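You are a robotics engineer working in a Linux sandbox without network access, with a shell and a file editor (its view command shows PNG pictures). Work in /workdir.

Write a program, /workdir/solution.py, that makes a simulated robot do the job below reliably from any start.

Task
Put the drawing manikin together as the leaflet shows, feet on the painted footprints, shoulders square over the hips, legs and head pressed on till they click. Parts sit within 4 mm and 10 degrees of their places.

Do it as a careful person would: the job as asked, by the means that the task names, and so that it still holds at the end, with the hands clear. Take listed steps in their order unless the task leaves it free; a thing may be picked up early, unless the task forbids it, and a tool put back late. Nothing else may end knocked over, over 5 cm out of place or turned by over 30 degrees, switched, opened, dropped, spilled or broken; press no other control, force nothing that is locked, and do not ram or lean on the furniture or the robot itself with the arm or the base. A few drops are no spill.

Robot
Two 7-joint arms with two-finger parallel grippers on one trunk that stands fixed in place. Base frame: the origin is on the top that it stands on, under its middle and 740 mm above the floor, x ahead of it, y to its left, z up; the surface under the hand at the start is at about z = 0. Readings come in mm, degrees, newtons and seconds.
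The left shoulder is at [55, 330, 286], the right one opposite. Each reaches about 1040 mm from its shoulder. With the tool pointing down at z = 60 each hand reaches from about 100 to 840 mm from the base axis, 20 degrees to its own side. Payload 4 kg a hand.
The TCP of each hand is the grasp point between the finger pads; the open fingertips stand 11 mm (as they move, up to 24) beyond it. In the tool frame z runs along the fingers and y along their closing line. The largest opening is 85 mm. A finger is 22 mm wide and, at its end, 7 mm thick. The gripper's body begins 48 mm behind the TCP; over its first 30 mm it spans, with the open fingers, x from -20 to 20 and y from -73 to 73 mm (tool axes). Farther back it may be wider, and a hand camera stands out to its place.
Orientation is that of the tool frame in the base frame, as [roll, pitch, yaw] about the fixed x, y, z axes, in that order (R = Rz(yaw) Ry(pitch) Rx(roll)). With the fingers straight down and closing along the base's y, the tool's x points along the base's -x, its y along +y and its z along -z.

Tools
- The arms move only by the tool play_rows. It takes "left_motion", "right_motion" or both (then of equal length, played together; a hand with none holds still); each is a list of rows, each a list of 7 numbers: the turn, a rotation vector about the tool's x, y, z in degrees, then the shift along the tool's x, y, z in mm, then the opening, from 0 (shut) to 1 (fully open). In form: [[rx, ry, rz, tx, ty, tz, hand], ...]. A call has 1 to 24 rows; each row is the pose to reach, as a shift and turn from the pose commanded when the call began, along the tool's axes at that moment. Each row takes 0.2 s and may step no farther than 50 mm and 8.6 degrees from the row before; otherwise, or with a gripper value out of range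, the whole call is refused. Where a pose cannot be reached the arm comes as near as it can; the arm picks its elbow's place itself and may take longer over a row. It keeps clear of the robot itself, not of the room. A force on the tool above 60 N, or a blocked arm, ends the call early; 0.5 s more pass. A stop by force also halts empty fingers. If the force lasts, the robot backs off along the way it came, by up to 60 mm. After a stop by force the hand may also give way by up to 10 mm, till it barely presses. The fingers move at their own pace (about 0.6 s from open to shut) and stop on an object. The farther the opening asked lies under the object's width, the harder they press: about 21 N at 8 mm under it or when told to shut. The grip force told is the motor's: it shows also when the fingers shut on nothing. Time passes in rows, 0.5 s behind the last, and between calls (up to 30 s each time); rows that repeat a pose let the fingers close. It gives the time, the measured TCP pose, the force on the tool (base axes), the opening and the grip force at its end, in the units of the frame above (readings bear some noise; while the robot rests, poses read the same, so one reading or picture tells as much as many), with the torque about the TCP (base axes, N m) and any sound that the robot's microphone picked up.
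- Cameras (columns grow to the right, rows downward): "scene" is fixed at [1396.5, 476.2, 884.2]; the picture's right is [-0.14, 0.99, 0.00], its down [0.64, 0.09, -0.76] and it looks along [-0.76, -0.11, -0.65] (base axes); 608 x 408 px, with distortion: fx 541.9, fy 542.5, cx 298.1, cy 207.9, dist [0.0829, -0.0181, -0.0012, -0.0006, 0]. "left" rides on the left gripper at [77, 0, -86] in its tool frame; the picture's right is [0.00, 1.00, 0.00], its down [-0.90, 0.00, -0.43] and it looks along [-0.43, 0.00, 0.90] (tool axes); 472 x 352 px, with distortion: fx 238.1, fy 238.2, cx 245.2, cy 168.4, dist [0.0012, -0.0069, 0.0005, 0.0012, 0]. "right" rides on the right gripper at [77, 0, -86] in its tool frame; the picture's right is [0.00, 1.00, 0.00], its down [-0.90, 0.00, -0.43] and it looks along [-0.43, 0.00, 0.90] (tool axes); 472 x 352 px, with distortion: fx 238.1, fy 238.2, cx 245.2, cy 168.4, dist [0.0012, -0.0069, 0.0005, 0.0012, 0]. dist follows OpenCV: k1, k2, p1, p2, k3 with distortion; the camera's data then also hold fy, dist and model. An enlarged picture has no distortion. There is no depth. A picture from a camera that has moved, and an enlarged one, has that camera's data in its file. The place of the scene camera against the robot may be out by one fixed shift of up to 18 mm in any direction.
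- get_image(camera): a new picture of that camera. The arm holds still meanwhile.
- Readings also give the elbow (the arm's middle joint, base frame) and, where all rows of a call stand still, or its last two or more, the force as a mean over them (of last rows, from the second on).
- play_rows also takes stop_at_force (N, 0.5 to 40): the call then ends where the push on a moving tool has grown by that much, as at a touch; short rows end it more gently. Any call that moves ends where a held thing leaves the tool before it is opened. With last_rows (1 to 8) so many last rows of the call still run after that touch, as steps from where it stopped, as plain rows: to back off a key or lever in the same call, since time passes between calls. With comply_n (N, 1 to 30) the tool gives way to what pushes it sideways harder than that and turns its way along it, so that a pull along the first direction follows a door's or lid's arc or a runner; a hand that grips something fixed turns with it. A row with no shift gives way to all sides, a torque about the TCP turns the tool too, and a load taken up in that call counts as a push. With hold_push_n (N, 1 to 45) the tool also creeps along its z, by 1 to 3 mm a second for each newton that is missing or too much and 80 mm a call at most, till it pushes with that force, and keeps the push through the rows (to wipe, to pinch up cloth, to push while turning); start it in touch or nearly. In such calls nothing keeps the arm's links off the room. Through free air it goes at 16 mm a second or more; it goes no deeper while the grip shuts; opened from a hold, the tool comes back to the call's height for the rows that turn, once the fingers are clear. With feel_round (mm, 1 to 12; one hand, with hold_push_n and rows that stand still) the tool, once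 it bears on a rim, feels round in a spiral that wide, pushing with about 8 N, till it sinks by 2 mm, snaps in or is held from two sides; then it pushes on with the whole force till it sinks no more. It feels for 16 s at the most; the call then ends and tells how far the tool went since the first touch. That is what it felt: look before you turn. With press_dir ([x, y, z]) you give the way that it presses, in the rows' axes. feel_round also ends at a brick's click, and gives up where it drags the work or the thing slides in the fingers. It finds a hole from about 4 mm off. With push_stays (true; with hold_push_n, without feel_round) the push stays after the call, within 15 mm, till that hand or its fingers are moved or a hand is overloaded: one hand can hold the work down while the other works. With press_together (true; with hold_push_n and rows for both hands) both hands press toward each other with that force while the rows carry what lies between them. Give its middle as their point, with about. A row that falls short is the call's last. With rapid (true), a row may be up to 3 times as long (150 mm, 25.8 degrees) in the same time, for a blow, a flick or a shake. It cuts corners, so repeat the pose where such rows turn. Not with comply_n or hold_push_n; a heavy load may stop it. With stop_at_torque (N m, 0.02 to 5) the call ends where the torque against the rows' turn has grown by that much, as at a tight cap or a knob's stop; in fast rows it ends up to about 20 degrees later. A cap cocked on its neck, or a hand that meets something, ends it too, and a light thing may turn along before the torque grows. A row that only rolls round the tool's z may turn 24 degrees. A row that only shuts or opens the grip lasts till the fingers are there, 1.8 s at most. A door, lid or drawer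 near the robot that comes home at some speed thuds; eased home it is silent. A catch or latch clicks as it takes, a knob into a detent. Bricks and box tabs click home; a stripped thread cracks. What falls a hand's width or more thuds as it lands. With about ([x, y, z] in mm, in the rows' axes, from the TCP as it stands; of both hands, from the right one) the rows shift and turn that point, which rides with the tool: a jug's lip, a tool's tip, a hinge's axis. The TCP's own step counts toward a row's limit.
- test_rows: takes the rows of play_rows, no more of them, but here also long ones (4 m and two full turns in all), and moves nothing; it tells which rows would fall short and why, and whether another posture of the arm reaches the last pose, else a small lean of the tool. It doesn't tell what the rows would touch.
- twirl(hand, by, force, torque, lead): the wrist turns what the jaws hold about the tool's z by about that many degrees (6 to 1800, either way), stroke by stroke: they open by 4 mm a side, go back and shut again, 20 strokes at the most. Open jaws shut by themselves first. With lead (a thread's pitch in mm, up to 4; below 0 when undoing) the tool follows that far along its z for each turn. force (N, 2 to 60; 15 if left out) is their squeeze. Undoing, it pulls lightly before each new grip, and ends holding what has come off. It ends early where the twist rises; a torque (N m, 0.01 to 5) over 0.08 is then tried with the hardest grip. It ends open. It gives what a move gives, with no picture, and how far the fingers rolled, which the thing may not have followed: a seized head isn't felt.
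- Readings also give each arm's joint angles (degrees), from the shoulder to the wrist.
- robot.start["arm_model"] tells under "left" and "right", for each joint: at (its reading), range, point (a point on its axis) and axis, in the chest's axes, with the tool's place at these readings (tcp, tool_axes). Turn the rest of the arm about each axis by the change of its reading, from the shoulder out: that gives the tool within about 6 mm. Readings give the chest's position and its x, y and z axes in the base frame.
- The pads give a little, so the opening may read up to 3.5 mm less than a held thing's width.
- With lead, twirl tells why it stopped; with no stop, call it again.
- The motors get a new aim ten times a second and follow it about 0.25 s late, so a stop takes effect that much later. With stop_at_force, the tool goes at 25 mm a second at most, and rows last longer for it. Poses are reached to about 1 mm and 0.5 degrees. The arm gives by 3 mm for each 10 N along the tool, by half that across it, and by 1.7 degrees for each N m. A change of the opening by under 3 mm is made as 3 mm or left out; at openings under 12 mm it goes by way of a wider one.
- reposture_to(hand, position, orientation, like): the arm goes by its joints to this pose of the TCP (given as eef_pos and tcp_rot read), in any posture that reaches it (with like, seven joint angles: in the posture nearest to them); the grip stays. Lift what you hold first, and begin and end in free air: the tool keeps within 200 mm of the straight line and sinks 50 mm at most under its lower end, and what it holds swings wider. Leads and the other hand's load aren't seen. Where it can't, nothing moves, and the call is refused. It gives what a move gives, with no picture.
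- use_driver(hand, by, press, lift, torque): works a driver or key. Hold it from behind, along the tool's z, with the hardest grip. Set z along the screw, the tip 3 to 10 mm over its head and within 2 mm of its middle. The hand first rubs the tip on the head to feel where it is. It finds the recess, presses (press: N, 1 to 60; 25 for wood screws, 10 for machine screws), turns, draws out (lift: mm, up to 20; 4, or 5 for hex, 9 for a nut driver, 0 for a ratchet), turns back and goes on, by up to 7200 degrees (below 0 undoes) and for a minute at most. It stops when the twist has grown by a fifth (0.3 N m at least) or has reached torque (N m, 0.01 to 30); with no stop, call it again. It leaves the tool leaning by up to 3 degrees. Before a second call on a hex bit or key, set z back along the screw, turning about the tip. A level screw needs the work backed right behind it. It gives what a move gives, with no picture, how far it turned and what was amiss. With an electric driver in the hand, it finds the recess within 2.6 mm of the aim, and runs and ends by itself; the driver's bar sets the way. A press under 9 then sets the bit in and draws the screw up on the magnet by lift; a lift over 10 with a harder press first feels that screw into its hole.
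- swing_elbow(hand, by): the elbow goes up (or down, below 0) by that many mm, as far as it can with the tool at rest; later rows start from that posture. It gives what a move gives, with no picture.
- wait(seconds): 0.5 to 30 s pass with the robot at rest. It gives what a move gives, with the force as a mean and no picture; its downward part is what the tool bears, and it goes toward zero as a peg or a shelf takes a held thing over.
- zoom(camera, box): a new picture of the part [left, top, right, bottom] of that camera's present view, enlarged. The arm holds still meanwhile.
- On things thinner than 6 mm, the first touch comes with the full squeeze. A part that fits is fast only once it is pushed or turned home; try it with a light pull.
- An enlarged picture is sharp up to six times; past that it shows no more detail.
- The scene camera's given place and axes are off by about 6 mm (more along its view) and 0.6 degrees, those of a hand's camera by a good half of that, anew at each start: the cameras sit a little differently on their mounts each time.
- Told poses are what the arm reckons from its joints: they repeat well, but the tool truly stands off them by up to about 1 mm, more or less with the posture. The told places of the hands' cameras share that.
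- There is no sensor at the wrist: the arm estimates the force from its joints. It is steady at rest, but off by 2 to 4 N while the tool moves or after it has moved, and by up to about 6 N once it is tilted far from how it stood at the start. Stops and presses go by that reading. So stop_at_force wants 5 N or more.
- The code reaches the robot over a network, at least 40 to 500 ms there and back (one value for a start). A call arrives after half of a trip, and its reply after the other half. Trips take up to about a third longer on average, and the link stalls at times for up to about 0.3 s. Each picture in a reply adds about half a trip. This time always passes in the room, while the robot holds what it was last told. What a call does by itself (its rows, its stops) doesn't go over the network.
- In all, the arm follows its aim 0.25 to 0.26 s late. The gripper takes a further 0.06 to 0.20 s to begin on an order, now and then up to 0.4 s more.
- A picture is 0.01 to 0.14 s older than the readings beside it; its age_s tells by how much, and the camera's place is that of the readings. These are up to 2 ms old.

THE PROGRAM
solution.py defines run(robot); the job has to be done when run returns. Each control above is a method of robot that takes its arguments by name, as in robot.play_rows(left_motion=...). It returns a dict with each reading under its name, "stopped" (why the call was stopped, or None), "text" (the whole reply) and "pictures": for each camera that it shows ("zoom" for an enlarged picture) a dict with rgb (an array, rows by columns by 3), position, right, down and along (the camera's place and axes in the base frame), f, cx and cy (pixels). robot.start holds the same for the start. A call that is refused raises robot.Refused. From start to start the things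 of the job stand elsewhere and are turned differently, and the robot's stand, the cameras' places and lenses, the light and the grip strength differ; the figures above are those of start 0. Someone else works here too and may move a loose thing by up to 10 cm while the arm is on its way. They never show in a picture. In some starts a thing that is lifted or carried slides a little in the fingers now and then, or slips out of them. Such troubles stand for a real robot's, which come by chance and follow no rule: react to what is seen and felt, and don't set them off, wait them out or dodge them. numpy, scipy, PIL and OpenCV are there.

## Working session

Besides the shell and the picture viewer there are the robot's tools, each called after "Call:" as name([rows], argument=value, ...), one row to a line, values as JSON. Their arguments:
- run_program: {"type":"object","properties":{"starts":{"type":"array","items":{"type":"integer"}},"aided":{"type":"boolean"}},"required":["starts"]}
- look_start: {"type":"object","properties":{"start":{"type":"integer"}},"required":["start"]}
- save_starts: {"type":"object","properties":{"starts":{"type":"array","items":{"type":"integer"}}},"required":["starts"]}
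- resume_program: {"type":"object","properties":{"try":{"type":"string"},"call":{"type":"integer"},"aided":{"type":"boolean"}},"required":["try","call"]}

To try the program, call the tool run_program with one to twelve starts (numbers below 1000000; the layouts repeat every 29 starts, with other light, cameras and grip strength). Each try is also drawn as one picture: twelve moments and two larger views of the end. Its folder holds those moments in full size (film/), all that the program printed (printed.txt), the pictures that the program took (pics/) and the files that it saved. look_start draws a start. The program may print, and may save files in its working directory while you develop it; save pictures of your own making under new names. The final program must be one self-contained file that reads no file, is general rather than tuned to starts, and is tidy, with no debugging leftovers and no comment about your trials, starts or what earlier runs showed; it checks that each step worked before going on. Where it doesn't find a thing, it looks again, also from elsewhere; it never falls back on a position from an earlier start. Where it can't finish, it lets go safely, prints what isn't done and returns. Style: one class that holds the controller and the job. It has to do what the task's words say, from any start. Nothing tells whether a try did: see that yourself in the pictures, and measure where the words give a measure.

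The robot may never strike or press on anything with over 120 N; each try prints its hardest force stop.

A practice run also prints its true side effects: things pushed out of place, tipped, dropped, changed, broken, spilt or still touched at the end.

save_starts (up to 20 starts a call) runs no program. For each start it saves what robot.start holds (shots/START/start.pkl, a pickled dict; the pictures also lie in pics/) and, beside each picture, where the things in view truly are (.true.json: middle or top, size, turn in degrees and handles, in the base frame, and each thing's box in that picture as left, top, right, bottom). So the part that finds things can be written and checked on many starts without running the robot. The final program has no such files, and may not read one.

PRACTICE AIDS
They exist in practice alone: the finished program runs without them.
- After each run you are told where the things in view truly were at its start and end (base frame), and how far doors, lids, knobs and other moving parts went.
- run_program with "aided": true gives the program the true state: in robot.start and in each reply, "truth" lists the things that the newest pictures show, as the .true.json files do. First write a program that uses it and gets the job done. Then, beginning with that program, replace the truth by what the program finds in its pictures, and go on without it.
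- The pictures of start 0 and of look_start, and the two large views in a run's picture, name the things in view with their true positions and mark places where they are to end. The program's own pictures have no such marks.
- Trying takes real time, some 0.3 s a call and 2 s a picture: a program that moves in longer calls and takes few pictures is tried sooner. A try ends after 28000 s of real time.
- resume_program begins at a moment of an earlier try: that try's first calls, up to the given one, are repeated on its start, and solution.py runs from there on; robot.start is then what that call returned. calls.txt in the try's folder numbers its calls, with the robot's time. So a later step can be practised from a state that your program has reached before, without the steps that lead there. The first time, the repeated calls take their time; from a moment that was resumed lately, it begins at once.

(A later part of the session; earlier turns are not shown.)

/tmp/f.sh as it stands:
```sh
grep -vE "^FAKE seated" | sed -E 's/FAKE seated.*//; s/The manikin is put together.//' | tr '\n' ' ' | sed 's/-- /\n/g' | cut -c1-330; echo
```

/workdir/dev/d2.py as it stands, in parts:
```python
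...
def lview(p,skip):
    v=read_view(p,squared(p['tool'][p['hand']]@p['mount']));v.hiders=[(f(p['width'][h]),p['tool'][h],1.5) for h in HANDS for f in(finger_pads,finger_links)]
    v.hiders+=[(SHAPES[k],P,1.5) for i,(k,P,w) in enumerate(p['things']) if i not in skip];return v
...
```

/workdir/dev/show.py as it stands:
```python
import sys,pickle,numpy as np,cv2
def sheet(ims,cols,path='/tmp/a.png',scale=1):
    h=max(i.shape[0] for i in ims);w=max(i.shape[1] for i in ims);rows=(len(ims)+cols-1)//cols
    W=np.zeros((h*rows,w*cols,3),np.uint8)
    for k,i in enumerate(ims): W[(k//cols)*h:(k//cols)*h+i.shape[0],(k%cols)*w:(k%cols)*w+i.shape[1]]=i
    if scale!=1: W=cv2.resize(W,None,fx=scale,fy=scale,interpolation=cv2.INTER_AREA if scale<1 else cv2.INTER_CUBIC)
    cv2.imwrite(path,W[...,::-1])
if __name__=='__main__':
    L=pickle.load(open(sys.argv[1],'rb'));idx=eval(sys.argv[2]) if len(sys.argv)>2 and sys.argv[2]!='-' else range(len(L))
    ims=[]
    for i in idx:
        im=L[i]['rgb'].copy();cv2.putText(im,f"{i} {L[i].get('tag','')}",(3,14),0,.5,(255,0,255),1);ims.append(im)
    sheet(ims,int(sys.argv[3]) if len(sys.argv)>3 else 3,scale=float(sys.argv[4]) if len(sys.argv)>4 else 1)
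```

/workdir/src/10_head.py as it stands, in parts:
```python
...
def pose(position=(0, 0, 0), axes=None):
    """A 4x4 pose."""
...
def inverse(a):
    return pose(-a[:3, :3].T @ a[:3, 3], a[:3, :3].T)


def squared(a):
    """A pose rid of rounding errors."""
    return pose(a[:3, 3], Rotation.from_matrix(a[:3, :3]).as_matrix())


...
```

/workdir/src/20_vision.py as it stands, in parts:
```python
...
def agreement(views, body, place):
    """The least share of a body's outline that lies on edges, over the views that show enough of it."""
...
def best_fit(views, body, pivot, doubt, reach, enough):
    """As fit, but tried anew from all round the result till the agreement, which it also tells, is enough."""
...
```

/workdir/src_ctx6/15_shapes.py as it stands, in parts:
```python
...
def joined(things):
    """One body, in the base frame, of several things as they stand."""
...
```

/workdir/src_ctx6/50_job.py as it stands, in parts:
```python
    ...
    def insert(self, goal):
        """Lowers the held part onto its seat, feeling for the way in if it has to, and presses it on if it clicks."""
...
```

```bash
cd /workdir; cat /tmp/b1.txt | bash /tmp/f.sh; cat /tmp/b2.txt | bash /tmp/f.sh; cat dev/exp.py; cat dev/d2.py | head -60
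```

```text
10 grip leg (222, 45);  grip leg None; grip leg None; FAKE set down leg [-57.6 -72.7  18.4] [-1.  0.  0.] grip chest (240, 40);  grip arm (96, 3);  grip neck (98, 15);   END 349.1 cpu 61 rep 29 seated 9 

"""truth-aided development subclass with logging"""
import pickle,time,glob,sys,traceback
for f in sorted(glob.glob('/workdir/src/*.py')): 
    pass
SRC=''.join(open(f).read() for f in sorted(glob.glob('/workdir/src/*.py')))
open('/tmp/built_%d.py'%__import__('os').getpid(),'w').write(SRC)
exec(compile(SRC,'/tmp/built_%d.py'%__import__('os').getpid(),'exec'))
np.set_printoptions(precision=1,suppress=True,linewidth=170)
def down(p,yaw,tilt=0): return pose(p)@turn('z',yaw)@turn('y',tilt)@turn('x',180)
def kind_of(t): return t['name'].split()[-1]
def true_pose(t):
    k=kind_of(t);P=pose([*t['centre'][:2],t['foot_top_z'][0]])@turn('z',t['yaw'])
    if k=='leg': P=P@shift(0,9.9,0)
    if k=='arm': P=pose([*t['centre'][:2],135.3])@turn('z',t['yaw'])@shift(-11.4,0,0)@turn('y',3)
    if k=='leaflet': P=P@shift(0,-96.5,0)
    return P
class Logged(ManikinBuilder):
    quiet=False
    def __init__(s,robot):
        super().__init__(robot);s.log=[];s.t0=time.time()
    def call(s,name,**k):
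        r=super().call(name,**k)
        if name=='zoom': s.pic=dict(r['pictures']['zoom']);s.pic['truth']=r.get('truth');return r
        h=k.get('hand') or ('left' if 'left_motion' in k else 'right')
        if 'clock' in r and not s.quiet:
            opt={a:b for a,b in k.items() if not a.endswith('motion') and a not in('hand','position','orientation','like','press_dir')}
            print(f"{r['clock']:6.1f}",name[:4],h[0],len(k.get(h+'_motion',[])),opt or '',s.tool(h)[:3,3],'q',np.round(s.joints(h)).astype(int),'F',np.array(r[h+'_contact_force']),'w',s.width(h),r.get(h+'_gripper_force'),[l for l in r['text'].split('\n') if not l.startswith(('left_','right_','chest','clock')) and 'joints allow' not in l] or '')
        return r
    def look(s,hand,*a,**k):
        v=super().look(hand,*a,**k);p=s.pic
        p.update(tag=sys._getframe(1).f_code.co_name,hand=hand,tool={h:s.tool(h) for h in HANDS},joints={h:s.joints(h) for h in HANDS},width={h:s.width(h) for h in HANDS},mount=s.mount[hand],grey=s.grey.get(hand),board=s.board,
                 things=[(t.kind,t.place.copy(),w) for w,l in(('loose',s.loose),('figure',s.figure),('held',[s.held] if s.held else [])) for t in l],clock=s.readings['clock'])
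        s.log.append(p);return v
    def measure(s,views,things,pivot,doubt,*a,**k):
        m,share=super().measure(views,things,pivot,doubt,*a,**k);d=inverse(pivot)@m@pivot
        if not s.quiet and sys._getframe(1).f_code.co_name!='refine': print('       fit',sys._getframe(1).f_code.co_name,len(s.log)-1,[t.kind for t in things],d[:3,3],Rotation.from_matrix(d[:3,:3]).as_rotvec(degrees=True),round(share,2))
        return m,share
    def identify(s,hand,view,spot,known=None):
        t0=time.time();t,wood=super().identify(hand,view,spot,known);presumed=[known] if known else [];s.log[-1].update(spot=spot,presumed=[(p.kind,p.place.copy()) for p in presumed],missing=s.sought(),found=t and (t.kind,t.place.copy(),t.merit))
        print('       identify',len(s.log)-1,apply(inverse(s.board),spot).round(),[p.kind for p in presumed],'->',t and (t.kind,apply(inverse(s.board)@t.place,SHAPES[t.kind].centre),t.place[2,:3].round(2).tolist(),round(float(t.merit),2)),round(time.time()-t0,1));return t,wood
    def choose_grip(s,thing,goals):
        t0=time.time();g=super().choose_grip(thing,goals)
        print('===== grip',thing.kind,len(goals),g and ('cost',round(g.cost),'width',g.width,'at',g.tool[:3,3],'z',g.tool[:3,2],'y',g.tool[:3,1],'tilt',round(float(tilt(thing.place@g.tool)))),round(time.time()-t0,1));return g
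    def report(s):
        print('BOARD',s.board[:2,3],round(heading(s.board),1),'mounts',[((s.mount[h]-CAMERA_MOUNT)[:3,3],round(float(s.mount_share[h]),2)) for h in HANDS])
        for t in s.loose:
            P=SHAPES[t.kind].points;print('LOOSE',t.kind,apply(t.place,(P.min(0)+P.max(0))/2),'yaw',round(heading(t.place)),'tilt',round(float(np.degrees(np.arccos(np.clip(t.place[2,2],-1,1))))))
    def save(s): pickle.dump(s.log,open('log.pkl','wb'))
class X(Logged):
    def from_truth(s):
        T=s.robot.start['truth'];b=[t for t in T if kind_of(t)=='board'][0];s.board=pose([*b['centre'][:2],0])@turn('z',b['yaw'])
        s.loose=[SimpleNamespace(kind=kind_of(t),place=true_pose(t)) for t in T if kind_of(t) not in('board','plinth')]
        s.loose.append(SimpleNamespace(kind='rack',place=s.board@shift(250,80,10)))
        s.figure=[SimpleNamespace(kind='plinth',place=s.board@shift(0,30,10))]
        s.near,s.far=HANDS if s.board[1,3]>0 else HANDS[::-1]
import sys;sys.path.insert(0,'/workdir/dev')
from fake import *
from show import sheet
def draw(view,items,gamma=.7,tag=''):
    im=(255*(view.image/255)**gamma).astype(np.uint8)
    for body,place in items:
        l=outline(view,body,place)
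        if len(l.points)<3: continue
        m,t=find_edges(view,l,1.2);ok=(t>.15)&(np.abs(m)<np.hypot(.45,.9/l.scale))
        for u,o in zip(l.pixels,ok): cv2.circle(im,tuple(np.round(u*8).astype(int)),10,(0,255,0) if o else (255,0,0),-1,cv2.LINE_8,3)
    cv2.putText(im,str(tag),(3,14),0,.5,(255,0,255),1);return im
def lview(p,skip):
    v=read_view(p,squared(p['tool'][p['hand']]@p['mount']));v.hiders=[(f(p['width'][h]),p['tool'][h],1.5) for h in HANDS for f in(finger_pads,finger_links)]
    v.hiders+=[(SHAPES[k],P,1.5) for i,(k,P,w) in enumerate(p['things']) if i not in skip];return v
if __name__=='__main__':
  ims=[]
  for name in sys.argv[2:]:
    L=pickle.load(open(name,'rb'))
    for n,p in enumerate(L):
        f=[i for i,t in enumerate(p['things']) if t[2]=='figure']
        if p['tag'] in('inspect','insert') and p['things'][f[-1]][0] in sys.argv[1].split(',') and len(ims)<12:
            k,P,_=p['things'][f[-1]];v=lview(p,[f[-1]]);b=joined([SimpleNamespace(kind=k,place=P)]);m,s=best_fit([v],b,P,(1.5,1.5,2,2,2,5),4)
            ims.append(draw(v,[(b,m)],tag=f'{n} {k} {s:.2f}'))
  sheet(ims,3)
```

View /tmp/a.png

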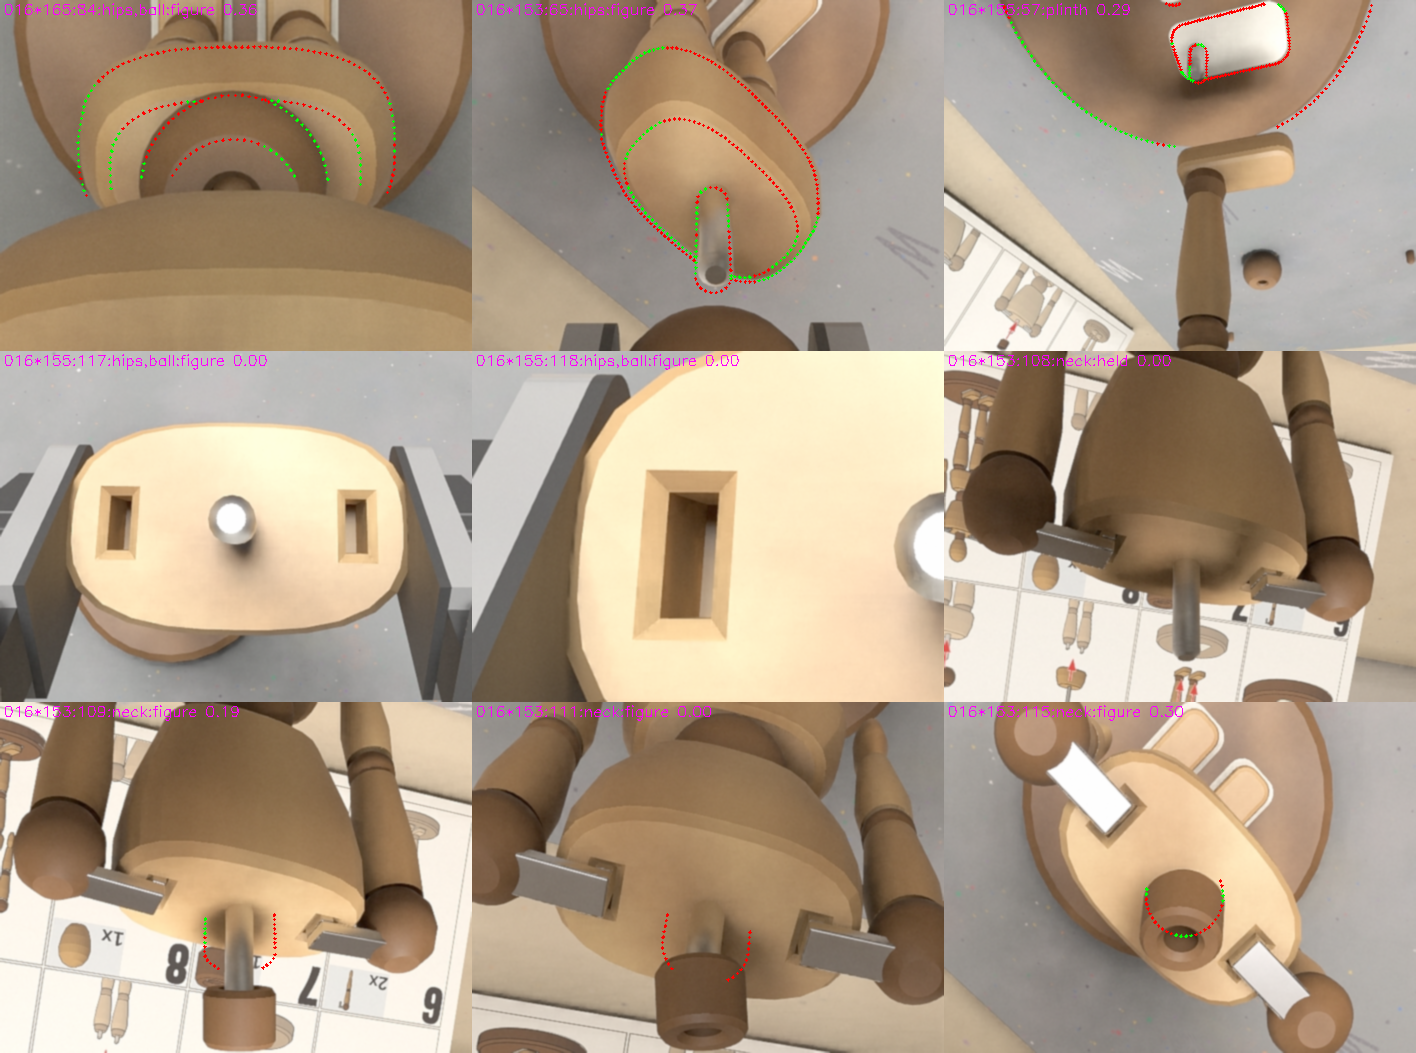

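```bash
cd /workdir/runs; grep -n "fit .* 10[5-9] \|fit .* 11[0-9] " 016*153/detail.txt | head -5; awk '/===== grip neck/{f=1} f' 016*153/detail.txt | cut -c1-210 | sed -n 1,75p
```

```text
221:       fit measure_hold 105 ['neck'] [-4.6  0.  -0.4] [-0.  -0.7  0. ] 0.25
222:       fit measure_hold 105 ['neck'] [ 0.8  0.  -1.8] [  0.  -32.1   0.1] 0.85
223:       fit measure_seat 106 ['chest'] [ 0.2 -0.5 -0.7] [-0.  -0.  -0.9] 0.58
225:       fit measure_hold 107 ['neck'] [ 0.6 -0.  -0.5] [ 0.  -6.1 -0.2] 0.73
226:       fit measure_seat 108 ['chest'] [-0.8  0.8  0.3] [0.2 0.1 0.2] 0.5
===== grip neck 72 ('cost', 226, 'width', 15, 'at', array([ 6.3, 16.2, -5.9]), 'z', array([-0.4, -0.9,  0.3]), 'y', array([-0.9,  0.4, -0. ]), 'tilt', 8) 0.8
 363.8 play r 15  [450.4 -76.8 110.8] q [-120  -37 -134  106  -40   46   43] F [-0.9  0.7  2.3] w 29.2 0.1 
       identify 101 [ 129. -190.    8.] ['neck'] -> ('neck', array([ 129.7, -187.9,    7.6]), [0.38, 0.92, 0.02], 1.71) 1.6
       identify 102 [201. -73.  20.] [] -> None 0.2
       fit confirm 103 ['neck'] [0.  0.1 0.3] [0.1 0.1 1.3] 1.0
===== grip neck 72 ('cost', 232, 'width', 15, 'at', array([ 7.4, 17.7,  0.9]), 'z', array([-0.4, -0.9,  0.3]), 'y', array([-0.9,  0.4, -0. ]), 'tilt', 16) 1.4
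 368.3 play r 3  [ 471.7 -117.3   95.2] q [-130  -34 -141  116  -54   31   61] F [-1.3  1.4  1.3] w 29.2 0.2 
       fit confirm 104 ['neck'] [-0.1 -0.1 -0. ] [ 0.2 -0.1  0.3] 1.0
 372.6 play r 15 {'stop_at_force': 9} [ 488.1 -106.4   26.5] q [-138  -42 -152  115  -68   24   74] F [-1.3  1.4  2.5] w 29.2 0.0 
 373.6 play r 1  [ 488.1 -106.5   26.5] q [-138  -42 -152  115  -68   24   74] F [-1.3  1.4  2.6] w 14.8 23.5 
 375.3 play r 5  [ 487.5 -105.9   61.5] q [-133  -39 -145  114  -60   29   66] F [-0.7  0.4  0.4] w 14.8 24.1 
 379.6 play r 17  [ 394.1 -313.7  333.1] q [-120  -54 -122   82   22  102   65] F [-2.   1.1 -0.1] w 14.8 23.8 
       fit measure_hold 105 ['neck'] [-4.6  0.  -0.4] [-0.  -0.7  0. ] 0.25
       fit measure_hold 105 ['neck'] [ 0.8  0.  -1.8] [  0.  -32.1   0.1] 0.85
       fit measure_seat 106 ['chest'] [ 0.2 -0.5 -0.7] [-0.  -0.  -0.9] 0.58
 383.9 play r 6  [ 433.7 -337.1  326.6] q [-129  -37 -123   80    9   94   70] F [-3.1  0.8  1.1] w 14.8 23.7 
       fit measure_hold 107 ['neck'] [ 0.6 -0.  -0.5] [ 0.  -6.1 -0.2] 0.73
       fit measure_seat 108 ['chest'] [-0.8  0.8  0.3] [0.2 0.1 0.2] 0.5
 388.0 play r 6 {'stop_at_force': 8} [ 432.1 -340.3  305.3] q [-130  -35 -124   84    6   89   70] F [-1.4  1.4  0.8] w 14.8 24.4 
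 390.0 play r 10 {'stop_at_force': 7} [ 433.1 -340.5  298.3] q [-130  -35 -124   85    6   87   70] F [-1.2 -0.1  2.3] w 14.8 23.4 ["stopped in row 7 (right hand): the force on the tool changed by as much as wa
 391.5 play r 1  [ 433.2 -340.2  298.3] q [-130  -35 -124   85    6   87   70] F [-1.   0.   1.5] w 21.2 0.0 
 393.0 play r 4  [ 446.4 -310.2  342.6] q [-130  -36 -123   74    5   97   71] F [-2.5  0.  -1. ] w 21.2 0.0 
       fit measure_seat 109 ['chest'] [0.1 0.1 0.2] [0.2 0.2 0.5] 0.83
       fit inspect 109 ['neck'] [0.  0.  2.3] [-0.1  0.2  0. ] 0.32
 395.6 play r 4  [ 414.  -274.7  391.7] q [-127  -23 -122   74   -3  101   64] F [-0.2  0.2  0.4] w 85.2 0.1 
       fit measure_seat 110 ['chest'] [-0.1  0.3 -0.2] [ 0.1 -0.   0.1] 0.74
       fit inspect 110 ['neck'] [-0.1  0.   4.7] [-0.  -0.2 -0.1] 0.37
 398.4 play r 3  [ 447.7 -357.4  390.9] q [-140  -25 -122   72   -3   99   76] F [-1.2  0.4  1.8] w 85.2 0.0 
       fit measure_seat 111 ['chest'] [ 0.4 -0.  -0.1] [ 0.  -0.   0.2] 0.74
       fit inspect 111 ['neck'] [-0.6  0.3 22.3] [-0.9 -1.9 -0.4] 0.56
===== grip neck 1 ('cost', 37, 'width', 15, 'at', array([ 0. ,  0. , 25.9]), 'z', array([-0., -0., -1.]), 'y', array([-0.7, -0.7,  0. ]), 'tilt', 0) 0.6
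 403.3 play r 6  [ 428.1 -348.6  377.2] q [-144  -12 -126   84  -10   89  107] F [-0.9  0.8  0.5] w 29.2 0.1 
       fit confirm 112 ['neck'] [-1.  -1.3  0.1] [-0.  0. -0.] 0.52
 407.6 play r 16 {'stop_at_force': 9} [ 427.8 -349.8  306.2] q [-145  -14 -127   96  -12   76  109] F [-1.1  0.   1.9] w 28.8 0.0 
 408.7 play r 1  [ 427.7 -349.9  306.5] q [-144  -14 -127   96  -11   76  109] F [-0.3  0.7  2. ] w 15.6 23.6 
 409.5 play r 1  [ 427.7 -349.8  306.5] q [-144  -14 -127   96  -11   76  109] F [-0.3  0.7  2.1] w 15.6 24.6 
 411.0 play r 4 {'hold_push_n': 12} [ 428.6 -349.8  304.8] q [-144  -14 -127   96  -12   76  109] F [-0.2  0.4 10.7] w 14.8 24.1 
 413.0 play r 1  [ 428.8 -349.9  305.1] q [-144  -14 -127   96  -12   76  109] F [-0.1  1.4  0.2] w 21.2 0.1 
 414.5 play r 4  [ 427.7 -349.6  355.8] q [-143  -13 -125   88  -10   85  108] F [-0.6  1.4  0.2] w 21.2 0.0 
       fit measure_seat 113 ['chest'] [-0.7 -0.6  0.4] [-0.   0.   2.3] 0.6
       fit inspect 113 ['neck'] [-0.1  0.   4.1] [-0.1 -0.3 -0.1] 0.13
 418.4 play r 4  [ 389.8 -356.9  393.5] q [-158   -9 -125   87  -23   98  122] F [0.1 0.3 1.5] w 85.2 0.0 
       fit measure_seat 114 ['chest'] [ 0.1  0.8 -0.3] [ 0.  -0.  -2.2] 0.78
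       fit inspect 114 ['neck'] [ 0.1 -0.1 -2.6] [0.4 0.6 0.1] 0.18
 421.6 play r 4  [ 426.9 -394.6  400.7] q [-150  -14 -123   79  -11   93  116] F [-2.3  1.8  1.8] w 85.2 0.1 
       fit measure_seat 115 ['chest'] [ 0.3  0.  -0.3] [ 0.  -0.  -0.1] 0.82
       fit inspect 115 ['neck'] [-0.2  0.2  6.5] [-0.6 -1.2  0.5] 0.24
 423.9 play r 3  [ 472.  -318.3  399.8] q [-146  -19 -126   73  -15   95  106] F [-2.9 -0.1  1.2] w 84.8 0.1 
       fit measure_seat 116 ['chest'] [-0.3  0.5 -0.2] [ 0.1 -0.  -0.4] 0.61
       fit inspect 116 ['neck'] [-0.1  0.1  6.3] [-0.2 -0.3 -0. ] 0.18
 426.7 play r 4  [ 466.2 -254.9  302.2] q [-137  -21 -129   89  -17   79  100] F [-0.6 -0.2  1.3] w 85.2 0.1 
       identify 118 [119.  56.  30.] ['head'] -> ('head', array([116.9,  59.5,  29.9]), [-0.0, -0.0, 1.0], 1.81) 0.3
 430.1 play r 7  [302.  -93.4 301.7] q [-100   -8 -135  101   -6   73   56] F [-0.3  1.5  1. ] w 85.2 0.0 
       identify 120 [117.  59.  30.] ['head'] -> ('head', array([115.9,  59.7,  29.9]), [0.0, 0.0, 1.0], 1.81) 0.1
 434.2 play r 10  [ 630.6 -329.4  269.9] q [-153  -45 -133   58  -14   85  100] F [-1.8  0.9  0.9] w 85.2 0.0 
       identify 122 [-818. -151.   20.] [] -> None 1.8
 438.7 play r 8  [471.1 -77.8 301.8] q [-125  -30 -135   75  -20   84   78] F [0.5 0.2 2. ] w 85.2 0.0 
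 441.0 play r 7  [ 643.8 -247.   301.9] q [-160  -45 -140   47  -27   96   98] F [-1.3  2.1  2.2] w 85.2 0.1 
       identify 125 [116.  60.  30.] ['head'] -> ('head', array([118.4,  61.3,  30. ]), [0.0, 0.0, 1.0], 1.81) 0.1
 444.3 play r 8  [ 376.1 -181.   270. ] q [-112  -28 -122   92  -10   85   52] F [ 0.1 -0.6  1. ] w 85.2 0.0 
       identify 127 [118.  61.  30.] ['head'] -> ('head', array([117.7,  59.7,  29.7]), [0.0, 0.0, 1.0], 1.8) 0.1
 447.0 play r 7  [ 547.7 -350.3  268.6] q [-150  -41 -127   69  -15   88   77] F [-0.2  0.6  2.6] w 85.2 0.1 
       identify 129 [118.  60.  30.] ['head'] -> ('head', array([119.2,  59.2,  29.8]), [0.0, 0.0, 1.0], 1.8) 0.1
 451.9 play r 18  [282.5  90.9 301.1] q [ -90  -31 -128   76  -24   84   20] F [-0.8  2.1  1.7] w 85.2 0.0 
 456.4 play r 17  [ 748.5 -397.   270. ] q [-170  -54 -140   36  -19   84  133] F [-1.6 -0.1 -0.5] w 85.2 0.1 
       identify 132 [-826. -149.   20.] [] -> None 1.7
 465.8 play r 7  [ 644.3 -398.7  439.4] q [-167  -38 -136   36  -14  100  137] F [-1.9  1.3  1.3] w 85.2 0.0 
 470.4 repo r 0  [ 313.5 -266.   263.2] q [-82 -20 -73 117 -20  70 152] F [0.2 0.1 1.2] w 85.2 0.2 
 472.9 repo r 0  [ 127.  -163.4  306.2] q [-42 -29 -45 121 -28  98 154] F [-0.6  0.   0.7] w 85.2 0.0 
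 474.8 play r 5  [ 114.7 -174.9  305.8] q [-43 -38 -29 127 -29 101 139] F [0.1 1.8 2.3] w 85.2 0.1 
       identify 134 [119.  59.  30.] ['head'] -> ('head', array([115.3,  57.4,  30.1]), [-0.0, 0.0, 1.0], 1.83) 0.2
 482.8 repo r 0  [ 313.5 -266.3  263.5] q [-80 -17 -74 117 -18  70 141] F [-3.   1.8  0.9] w 85.2 0.0 
 487.3 play r 11  [ 638.4 -532.3  271.2] q [-167  -54 -108   55  -38   86  130] F [-1.4  1.5  0.1] w 85.2 0.0 
       identify 136 [-825.  -96.   20.] [] -> None 1.8
       identify 137 [-826.    4.   20.] [] -> None 2.6
```

```bash
cd /workdir/runs; for r in 016*153 016*155 016*165 016*158 016*161 014*134 014*123; do echo $r; grep "fit measure_seat" $r/detail.txt | awk '{printf "%s:%s ", $3, $NF}'; echo; done; grep -B7 "seat of the" 016*153/detail.txt 016*165/detail.txt -h | cut -c1-200
```

```text
016_start153
32:0.96 34:0.96 35:0.99 43:0.98 45:0.98 46:0.99 54:0.74 56:0.73 57:0.79 63:0.85 65:0.41 67:0.77 69:0.74 70:0.73 78:0.86 80:0.84 81:0.0 82:0.53 87:0.82 89:0.81 90:0.88 96:0.87 98:0.74 99:0.85 106:0.58 108:0.5 109:0.83 110:0.74 111:0.74 113:0.6 114:0.78 115:0.82 116:0.61 143:0.55 145:0.5 146:0.73 
016_start155
43:0.98 44:0.98 55:0.93 57:0.34 59:0.94 61:0.37 63:0.92 65:0.9 66:0.92 79:0.95 86:0.96 88:0.87 89:0.98 95:0.68 97:0.68 98:0.72 106:0.86 108:0.78 109:0.74 118:0.0 120:0.0 122:0.0 129:0.81 131:0.78 132:0.88 137:0.82 139:0.79 140:0.79 146:0.85 148:0.74 149:0.89 155:0.69 157:0.73 158:0.91 165:0.77 167:0.77 168:0.63 
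016_start165
44:0.91 46:0.87 47:0.99 53:0.97 55:0.71 56:1.0 63:0.7 65:0.69 66:0.66 73:0.84 75:0.71 76:0.78 82:0.86 84:0.39 86:0.88 88:0.35 96:0.77 98:0.75 99:0.84 105:0.59 107:0.65 108:0.83 115:0.77 117:0.75 118:0.96 
016_start158
50:0.98 52:0.98 53:1.0 68:1.0 80:0.95 82:0.92 83:1.0 90:0.85 92:0.85 93:0.98 101:0.8 103:0.6 104:0.64 112:0.77 114:0.78 115:0.77 120:0.84 122:0.82 123:0.86 128:0.83 130:0.75 131:0.88 137:0.8 139:0.79 140:0.83 146:0.75 148:0.76 149:0.72 
016_start161
30:0.92 32:0.85 33:0.99 45:0.89 47:0.71 48:0.96 49:1.0 56:0.67 58:0.69 59:0.74 65:0.76 67:0.75 68:0.85 76:0.8 78:0.79 79:0.79 85:0.82 87:0.71 88:0.79 95:0.82 97:0.65 98:0.81 105:0.77 107:0.6 108:0.76 115:0.74 117:0.6 118:0.57 
014_start134
38:1.0 40:0.92 41:1.0 49:1.0 51:0.95 52:1.0 61:0.67 63:0.68 64:0.77 71:0.75 73:0.7 74:0.76 80:0.74 82:0.75 83:0.72 90:0.85 92:0.85 93:0.92 99:0.76 117:0.8 119:0.79 120:0.72 126:0.77 128:0.71 129:0.76 130:0.76 131:0.77 132:0.68 155:0.87 157:0.87 158:0.94 
014_start123
28:0.96 30:0.9 31:0.99 38:0.93 40:0.93 41:1.0 47:0.69 49:0.68 50:0.76 57:0.85 59:0.71 60:0.7 68:0.78 70:0.76 71:0.57 78:0.83 80:0.83 81:0.9 88:0.85 90:0.83 91:0.92 95:0.82 103:0.74 105:0.73 106:0.84 107:0.81 108:0.81 109:0.78 115:0.82 117:0.73 118:0.72 
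 216.6 play r 5  [ 642.  -286.    61.1] q [152 -77  98  76  75  86   2] F [-0.5  1.4  2. ] w 27.2 23.6 
 219.5 play r 10  [ 385.4 -348.1  288.5] q [121 -55  63 107  47 101  28] F [-0.1  1.4  1. ] w 27.2 23.7 
       fit measure_hold 62 ['ball'] [ 0.5 -0.  -1.3] [ 0.  -0.4 -0.1] 0.97
       fit measure_seat 63 ['hips'] [ 0.8  0.9 -0.2] [ 0.3  0.  -0.1] 0.85
 221.4 play r 3  [ 429.5 -349.9  271.6] q [124 -57  68 102  52 100  32] F [-1.4  0.9  2.8] w 27.2 23.5 
       fit measure_hold 64 ['ball'] [ 0.1 -0.  -0.1] [-0.  -0.1 -0.2] 0.96
       fit measure_seat 65 ['hips'] [-0.3  0.1 -0.5] [ 0.1 -0.   0.1] 0.41
Trying again: the seat of the ball is not where it was.
--
 448.9 repo r 0  [ 393.7 -317.9  370.1] q [ 98 -37  59 102  30  83   6] F [ 0.2 -0.5 -0.8] w 56.5 30.6 
 450.0 play r 3  [ 393.5 -316.9  301.4] q [ 99 -39  65 113  35  72   2] F [ 0.2 -1.  -1.4] w 56.5 30.5 
       fit measure_hold 81 ['chest'] [-0.6 -1.2  0.5] [-0.1  0.1 -0.5] 0.9
       fit measure_seat 82 ['hips', 'ball'] [-0.2  4.8  0.3] [-0.2  0.2 -0.3] 0.86
 452.4 play r 3  [ 427.6 -351.3  288. ] q [101 -43  72 110  38  72   7] F [-1.   0.5 -0.9] w 56.5 30.6 
       fit measure_hold 83 ['chest'] [ 0.  -0.1  0. ] [0.1 0.1 0.2] 0.9
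       fit measure_seat 84 ['hips', 'ball'] [ 0.  -0.   0.1] [-0.2  0.1 -0.1] 0.39
Trying again: the seat of the chest is not where it was.
--
 510.0 repo r 0  [ 391.6 -321.1  369.5] q [ 98 -39  58 103  32  84   3] F [ 0.1  0.8 -0.6] w 56.5 30.5 ['hardest press of base, trunk or arm so far: 261 N', 'stops so far: 12']
 511.2 play r 3  [ 391.1 -321.7  302.9] q [ 99 -41  64 113  36  74   1] F [-0.9  0.3 -0.1] w 56.5 30.1 ['hardest press of base, trunk or arm so far: 261 N', 'stops so far: 12']
       fit measure_hold 85 ['chest'] [-0.  0. -0.] [ 0.  -0.1 -0.1] 0.88
       fit measure_seat 86 ['hips', 'ball'] [-0.  0. -0.] [-0.2  0.1 -0.3] 0.88
 512.9 play r 3  [ 427.5 -351.3  287.7] q [102 -44  70 110  40  73   4] F [-3.  -0.6 -1.8] w 56.5 30.9 ['hardest press of base, trunk or arm so far: 261 N', 'stops so far: 12']
       fit measure_hold 87 ['chest'] [-0.  0.  0.] [-0.   0.1  0.1] 0.9
       fit measure_seat 88 ['hips', 'ball'] [-0.   0.  -0.1] [-0.1  0.1  0.1] 0.35
Trying again: the seat of the chest is not where it was.
```

```bash
cd /workdir/dev; cat > /tmp/t1.py <<'E'
import sys;sys.path.insert(0,'/workdir/dev')
from d2 import *
def load(r): return pickle.load(open(glob.glob(f'/workdir/runs/{r}')[0]+'/log.pkl','rb'))
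def go(L,idx,kinds,where='figure',doubt=(3,3,.7,.3,.3,3)):
    p=L[idx[-1]];sel=[n for n,t in enumerate(p['things']) if t[0] in kinds and t[2]==where]
    body=joined([SimpleNamespace(kind=p['things'][n][0],place=p['things'][n][1]) for n in sel]);piv=p['things'][sel[-1]][1]
    vs=[lview(L[i],sel) for i in idx]
    for name,some in (('both',vs),('last',vs[-1:]),('first',vs[:1])):
      for d in (doubt,(3,3,3,.3,.3,3)):
        m,s=best_fit(some,body,piv,d,4,.8);dd=inverse(piv)@m@piv
        print(name,d[2],dd[:3,3],Rotation.from_matrix(dd[:3,:3]).as_rotvec(degrees=True),[round(agreement([v],body,m),2) for v in vs])
    for i in idx:
        p=L[i];cam=squared(pose(p['position'],np.column_stack([p[n] for n in('right','down','along')])))
        print(i,p['tool'][p['hand']][:3,3],(inverse(p['tool'][p['hand']])@cam)[:3,3],p.get('age_s'),p['clock'])
L=load('016*153');go(L,[63,65],['hips'])
L=load('016*165');go(L,[82,84],['hips','ball']);go(L,[86,88],['hips','ball'])
L=load('016*155');go(L,[55,57],['plinth']);go(L,[59,61],['plinth'])
E
OMP_NUM_THREADS=1 python3 /tmp/t1.py; grep -B8 -A3 "seat of the" ../runs/016*155/detail.txt -h | cut -c1-200 | head -40
```

```text
both 0.7 [-0.3  0.1 -0.5] [ 0.1 -0.   0.1] [np.float64(0.84), np.float64(0.41)]
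both 3 [-0.9  0.2 -2.1] [-0.   0.1  0.3] [np.float64(0.88), np.float64(0.55)]
last 0.7 [-0.  -0.9 -0.1] [-0.1  0.1 -0.1] [np.float64(0.21), np.float64(0.73)]
last 3 [-0.1 -0.9 -0.3] [-0.1  0.1 -0. ] [np.float64(0.21), np.float64(0.74)]
first 0.7 [-0.1  0.1 -0.1] [0.1 0.1 0.1] [np.float64(0.85), np.float64(0.37)]
first 3 [-0.1  0.1 -0.2] [0.1 0.1 0.1] [np.float64(0.85), np.float64(0.38)]
63 [ 385.4 -348.1  288.5] [ 76.7   1.3 -86.7] 0.043 219.5
65 [ 429.5 -349.9  271.6] [ 76.4   1.1 -86.6] 0.028 221.4
both 0.7 [-0.  -0.1  0.1] [-0.2  0.1 -0.1] [np.float64(0.87), np.float64(0.39)]
both 3 [ 0.  -0.2  0.4] [-0.1  0.1 -0.3] [np.float64(0.89), np.float64(0.46)]
last 0.7 [ 0.1 -0.8  0.1] [-0.2  0.1  0.6] [np.float64(0.49), np.float64(0.88)]
last 3 [ 0.1 -0.9  0.7] [-0.2  0.1  0.6] [np.float64(0.52), np.float64(0.87)]
first 0.7 [-0.  -0.   0.1] [-0.2  0.2  0. ] [np.float64(0.87), np.float64(0.38)]
first 3 [ 0.  -0.   0.1] [-0.1  0.2  0. ] [np.float64(0.87), np.float64(0.38)]
82 [ 393.5 -316.9  301.4] [ 76.2   0.5 -87. ] 0.046 450.0
84 [ 427.6 -351.3  288. ] [ 75.8   0.1 -87.1] 0.037 452.4
both 0.7 [-0.1 -0.  -0.1] [-0.1  0.1  0.1] [np.float64(0.88), np.float64(0.35)]
both 3 [-0.1  0.  -0.2] [-0.1  0.1  0.1] [np.float64(0.87), np.float64(0.33)]
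last 0.7 [-0.1 -0.8  0.1] [-0.1  0.1  0.8] [np.float64(0.45), np.float64(0.86)]
last 3 [-0.1 -0.9  0.4] [-0.1  0.1  0.8] [np.float64(0.44), np.float64(0.85)]
first 0.7 [-0. -0. -0.] [-0.1  0.1  0.1] [np.float64(0.88), np.float64(0.34)]
first 3 [-0.   0.  -0.1] [-0.1  0.1  0.1] [np.float64(0.88), np.float64(0.34)]
86 [ 391.1 -321.7  302.9] [ 76.3   0.4 -87. ] 0.035 511.2
88 [ 427.5 -351.3  287.7] [ 76.    0.1 -87. ] 0.045 512.9
both 0.7 [ 0.1 -0.   0.2] [-0.1  0.1 -0.1] [np.float64(0.93), np.float64(0.34)]
both 3 [0.3 0.  0.3] [-0.1 -0.  -0.2] [np.float64(0.93), np.float64(0.38)]
last 0.7 [ 0.7  0.6 -0.2] [-0.  -0.  -0.3] [np.float64(0.19), np.float64(0.95)]
last 3 [ 0.6  0.6 -0.4] [-0.   0.  -0.2] [np.float64(0.18), np.float64(0.94)]
first 0.7 [-0. -0.  0.] [-0.1  0.1 -0. ] [np.float64(0.93), np.float64(0.31)]
first 3 [-0. -0.  0.] [-0.1  0.1 -0. ] [np.float64(0.93), np.float64(0.31)]
55 [ 353.1 -296.1  282. ] [ 76.   -0.4 -86.2] 0.047 219.7
57 [ 439.2 -351.1  186.7] [ 76.2  -0.7 -86.3] 0.023 223.6
both 0.7 [-0.1 -0.  -0.1] [-0.1  0.  -0. ] [np.float64(0.94), np.float64(0.37)]
both 3 [-0.1 -0.  -0.2] [-0.1  0.  -0. ] [np.float64(0.94), np.float64(0.37)]
last 0.7 [ 0.8  0.1 -0.4] [-0.  -0.1 -0.1] [np.float64(0.41), np.float64(0.95)]
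last 3 [ 0.6  0.1 -0.6] [ 0.  -0.  -0.1] [np.float64(0.39), np.float64(0.96)]
first 0.7 [-0. -0. -0.] [-0.   0.1  0. ] [np.float64(0.94), np.float64(0.34)]
first 3 [-0.1 -0.  -0.1] [-0.   0.1  0. ] [np.float64(0.94), np.float64(0.35)]
59 [ 352.1 -294.1  278.4] [ 76.1  -0.6 -86.1] 0.031 227.4
61 [ 439.5 -352.   185.8] [ 75.9  -0.7 -86.4] 0.034 230.1
 208.6 play r 5  [ 530.8 -371.    73.1] q [138 -71 133  63  12  90 106] F [ 1.   0.8 -1.1] w 22.3 43.5 
 214.4 play r 7  [ 530.5 -370.   281.9] q [140 -57 128  52   4 111  98] F [ 1.   0.9 -2.1] w 22.3 43.7 
 219.7 repo r 0  [ 353.1 -296.1  282. ] q [161 -29  89 125  55 100  26] F [-0.8 -1.3 -2.3] w 22.3 44.1 
       fit measure_hold 54 ['leg'] [-3.1 -0.  -0.9] [0.3 0.4 0.4] 0.84
       fit measure_seat 55 ['plinth'] [-0.8 -2.1  0.3] [-0.2  0.2  0.4] 0.93
 223.6 play r 5  [ 439.2 -351.1  186.7] q [160 -45 105 130  78  95  23] F [-0.2 -1.7 -3. ] w 22.3 43.7 
       fit measure_hold 56 ['leg'] [ 0.3  0.  -0.3] [-0.  -0.2 -0.1] 0.9
       fit measure_seat 57 ['plinth'] [0.2 0.  0.2] [-0.1  0.1 -0.1] 0.34
Trying again: the seat of the leg is not where it was.
 227.4 play r 5  [ 352.1 -294.1  278.4] q [163 -30  90 126  55 100  24] F [-0.4 -0.7 -1.7] w 22.3 43.9 
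       fit measure_hold 58 ['leg'] [ 0.1  0.1 -0.1] [-0.1  0.  -0.2] 0.81
       fit measure_seat 59 ['plinth'] [-0.   0.6  0.1] [-0.1  0.1 -0.2] 0.94
 230.1 play r 5  [ 439.5 -352.   185.8] q [160 -45 105 130  78  95  22] F [-0.7  0.3 -1.6] w 22.3 43.6 
       fit measure_hold 60 ['leg'] [ 0.1 -0.  -0.2] [-0.  -0.2  0. ] 0.9
       fit measure_seat 61 ['plinth'] [-0.1  0.  -0.1] [-0.1  0.  -0. ] 0.37
Trying again: the seat of the leg is not where it was.
 238.7 play r 7  [ 439.5 -350.8  371.2] q [137 -24  83 110  63  99  56] F [-0.1 -2.  -3.5] w 22.3 43.7 
 241.8 repo r 0  [ 192.7 -189.1  367.5] q [132 -35  40 110  22  97  58] F [ 1.6 -0.4 -1.4] w 22.3 44.3 
 246.6 repo r 0  [ 156.7 -230.8  305.7] q [ 45 -24   0 124   0  80  57] F [ 0.5  0.  -0.5] w 22.3 43.8 
--
 541.6 play r 14 {'stop_at_force': 9} [ 509.8 -106.3   24.4] q [-129  -71 -147   57   -3   86   44] F [ 0.6 -1.   0.3] w 70.8 0.0 
 543.4 play r 1  [ 509.9 -106.2   24.5] q [-129  -71 -147   57   -3   86   44] F [ 0.5 -0.9  0.6] w 56.8 42.9 
 545.1 play r 5  [ 510.  -105.1   59.4] q [-128  -68 -146   57   -3   88   45] F [-0.1 -1.3 -4.4] w 56.8 43.1 
 552.2 play r 7  [ 510.2 -105.8  249.7] q [-130  -56 -144   45    3  109   52] F [-0.8 -2.6 -1.2] w 56.4 43.4 
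 557.6 repo r 0  [ 445.4 -396.4  370.3] q [-157  -18  -93  107  -59   93  119] F [ 0.2  2.  -2.2] w 56.4 43.5 
 558.9 play r 3  [ 445.  -396.   306.9] q [-165  -23  -99  116  -63   90  131] F [ 0.7 -0.1 -0.7] w 56.4 43.1 
       fit measure_hold 117 ['chest'] [-0.2  0.2 -0.4] [-0.5  3.9  0.8] 0.86
       fit measure_seat 118 ['hips', 'ball'] [-0. -0.  0.] [ 0. -0.  0.] 0.0
Trying again: the seat of the chest is not where it was.
 563.2 play r 5  [ 444.6 -395.5  440. ] q [-149  -13  -87   97  -56   97  107] F [-1.1  1.  -1.6] w 56.4 43.2 
 577.5 repo r 0  [ 410.7 -304.9  307.3] q [-128  -55  -95   74  -15  109 -105] F [ 0.1 -2.4 -3. ] w 56.4 44.0 
 578.7 play r 2  [ 411.2 -304.4  307.1] q [-128  -55  -96   74  -16  109 -105] F [ 0.4 -2.9 -1.4] w 56.4 43.8 
       fit measure_hold 119 ['chest'] [-1.2  0.  -0.7] [-1.6  0.3  2. ] 0.95
       fit measure_seat 120 ['hips', 'ball'] [-0. -0.  0.] [ 0. -0.  0.] 0.0
Trying again: the seat of the chest is not where it was.
 581.1 play r 2  [ 408.  -306.3  308. ] q [-126  -54  -95   76  -15  107 -103] F [ 1.5 -0.2 -2.8] w 56.4 43.5 
       fit measure_hold 121 ['chest'] [-0.  0. -0.] [-0.2 -0.1 -0.1] 0.96
       fit measure_seat 122 ['hips', 'ball'] [-0. -0.  0.] [ 0. -0.  0.] 0.0
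Trying again: the seat of the chest is not where it was.
 586.0 play r 11  [ 518.8 -508.7   83.7] q [-143  -61 -118  105  -19   31  -67] F [ 0.2 -1.5 -1.1] w 56.4 43.4 
```

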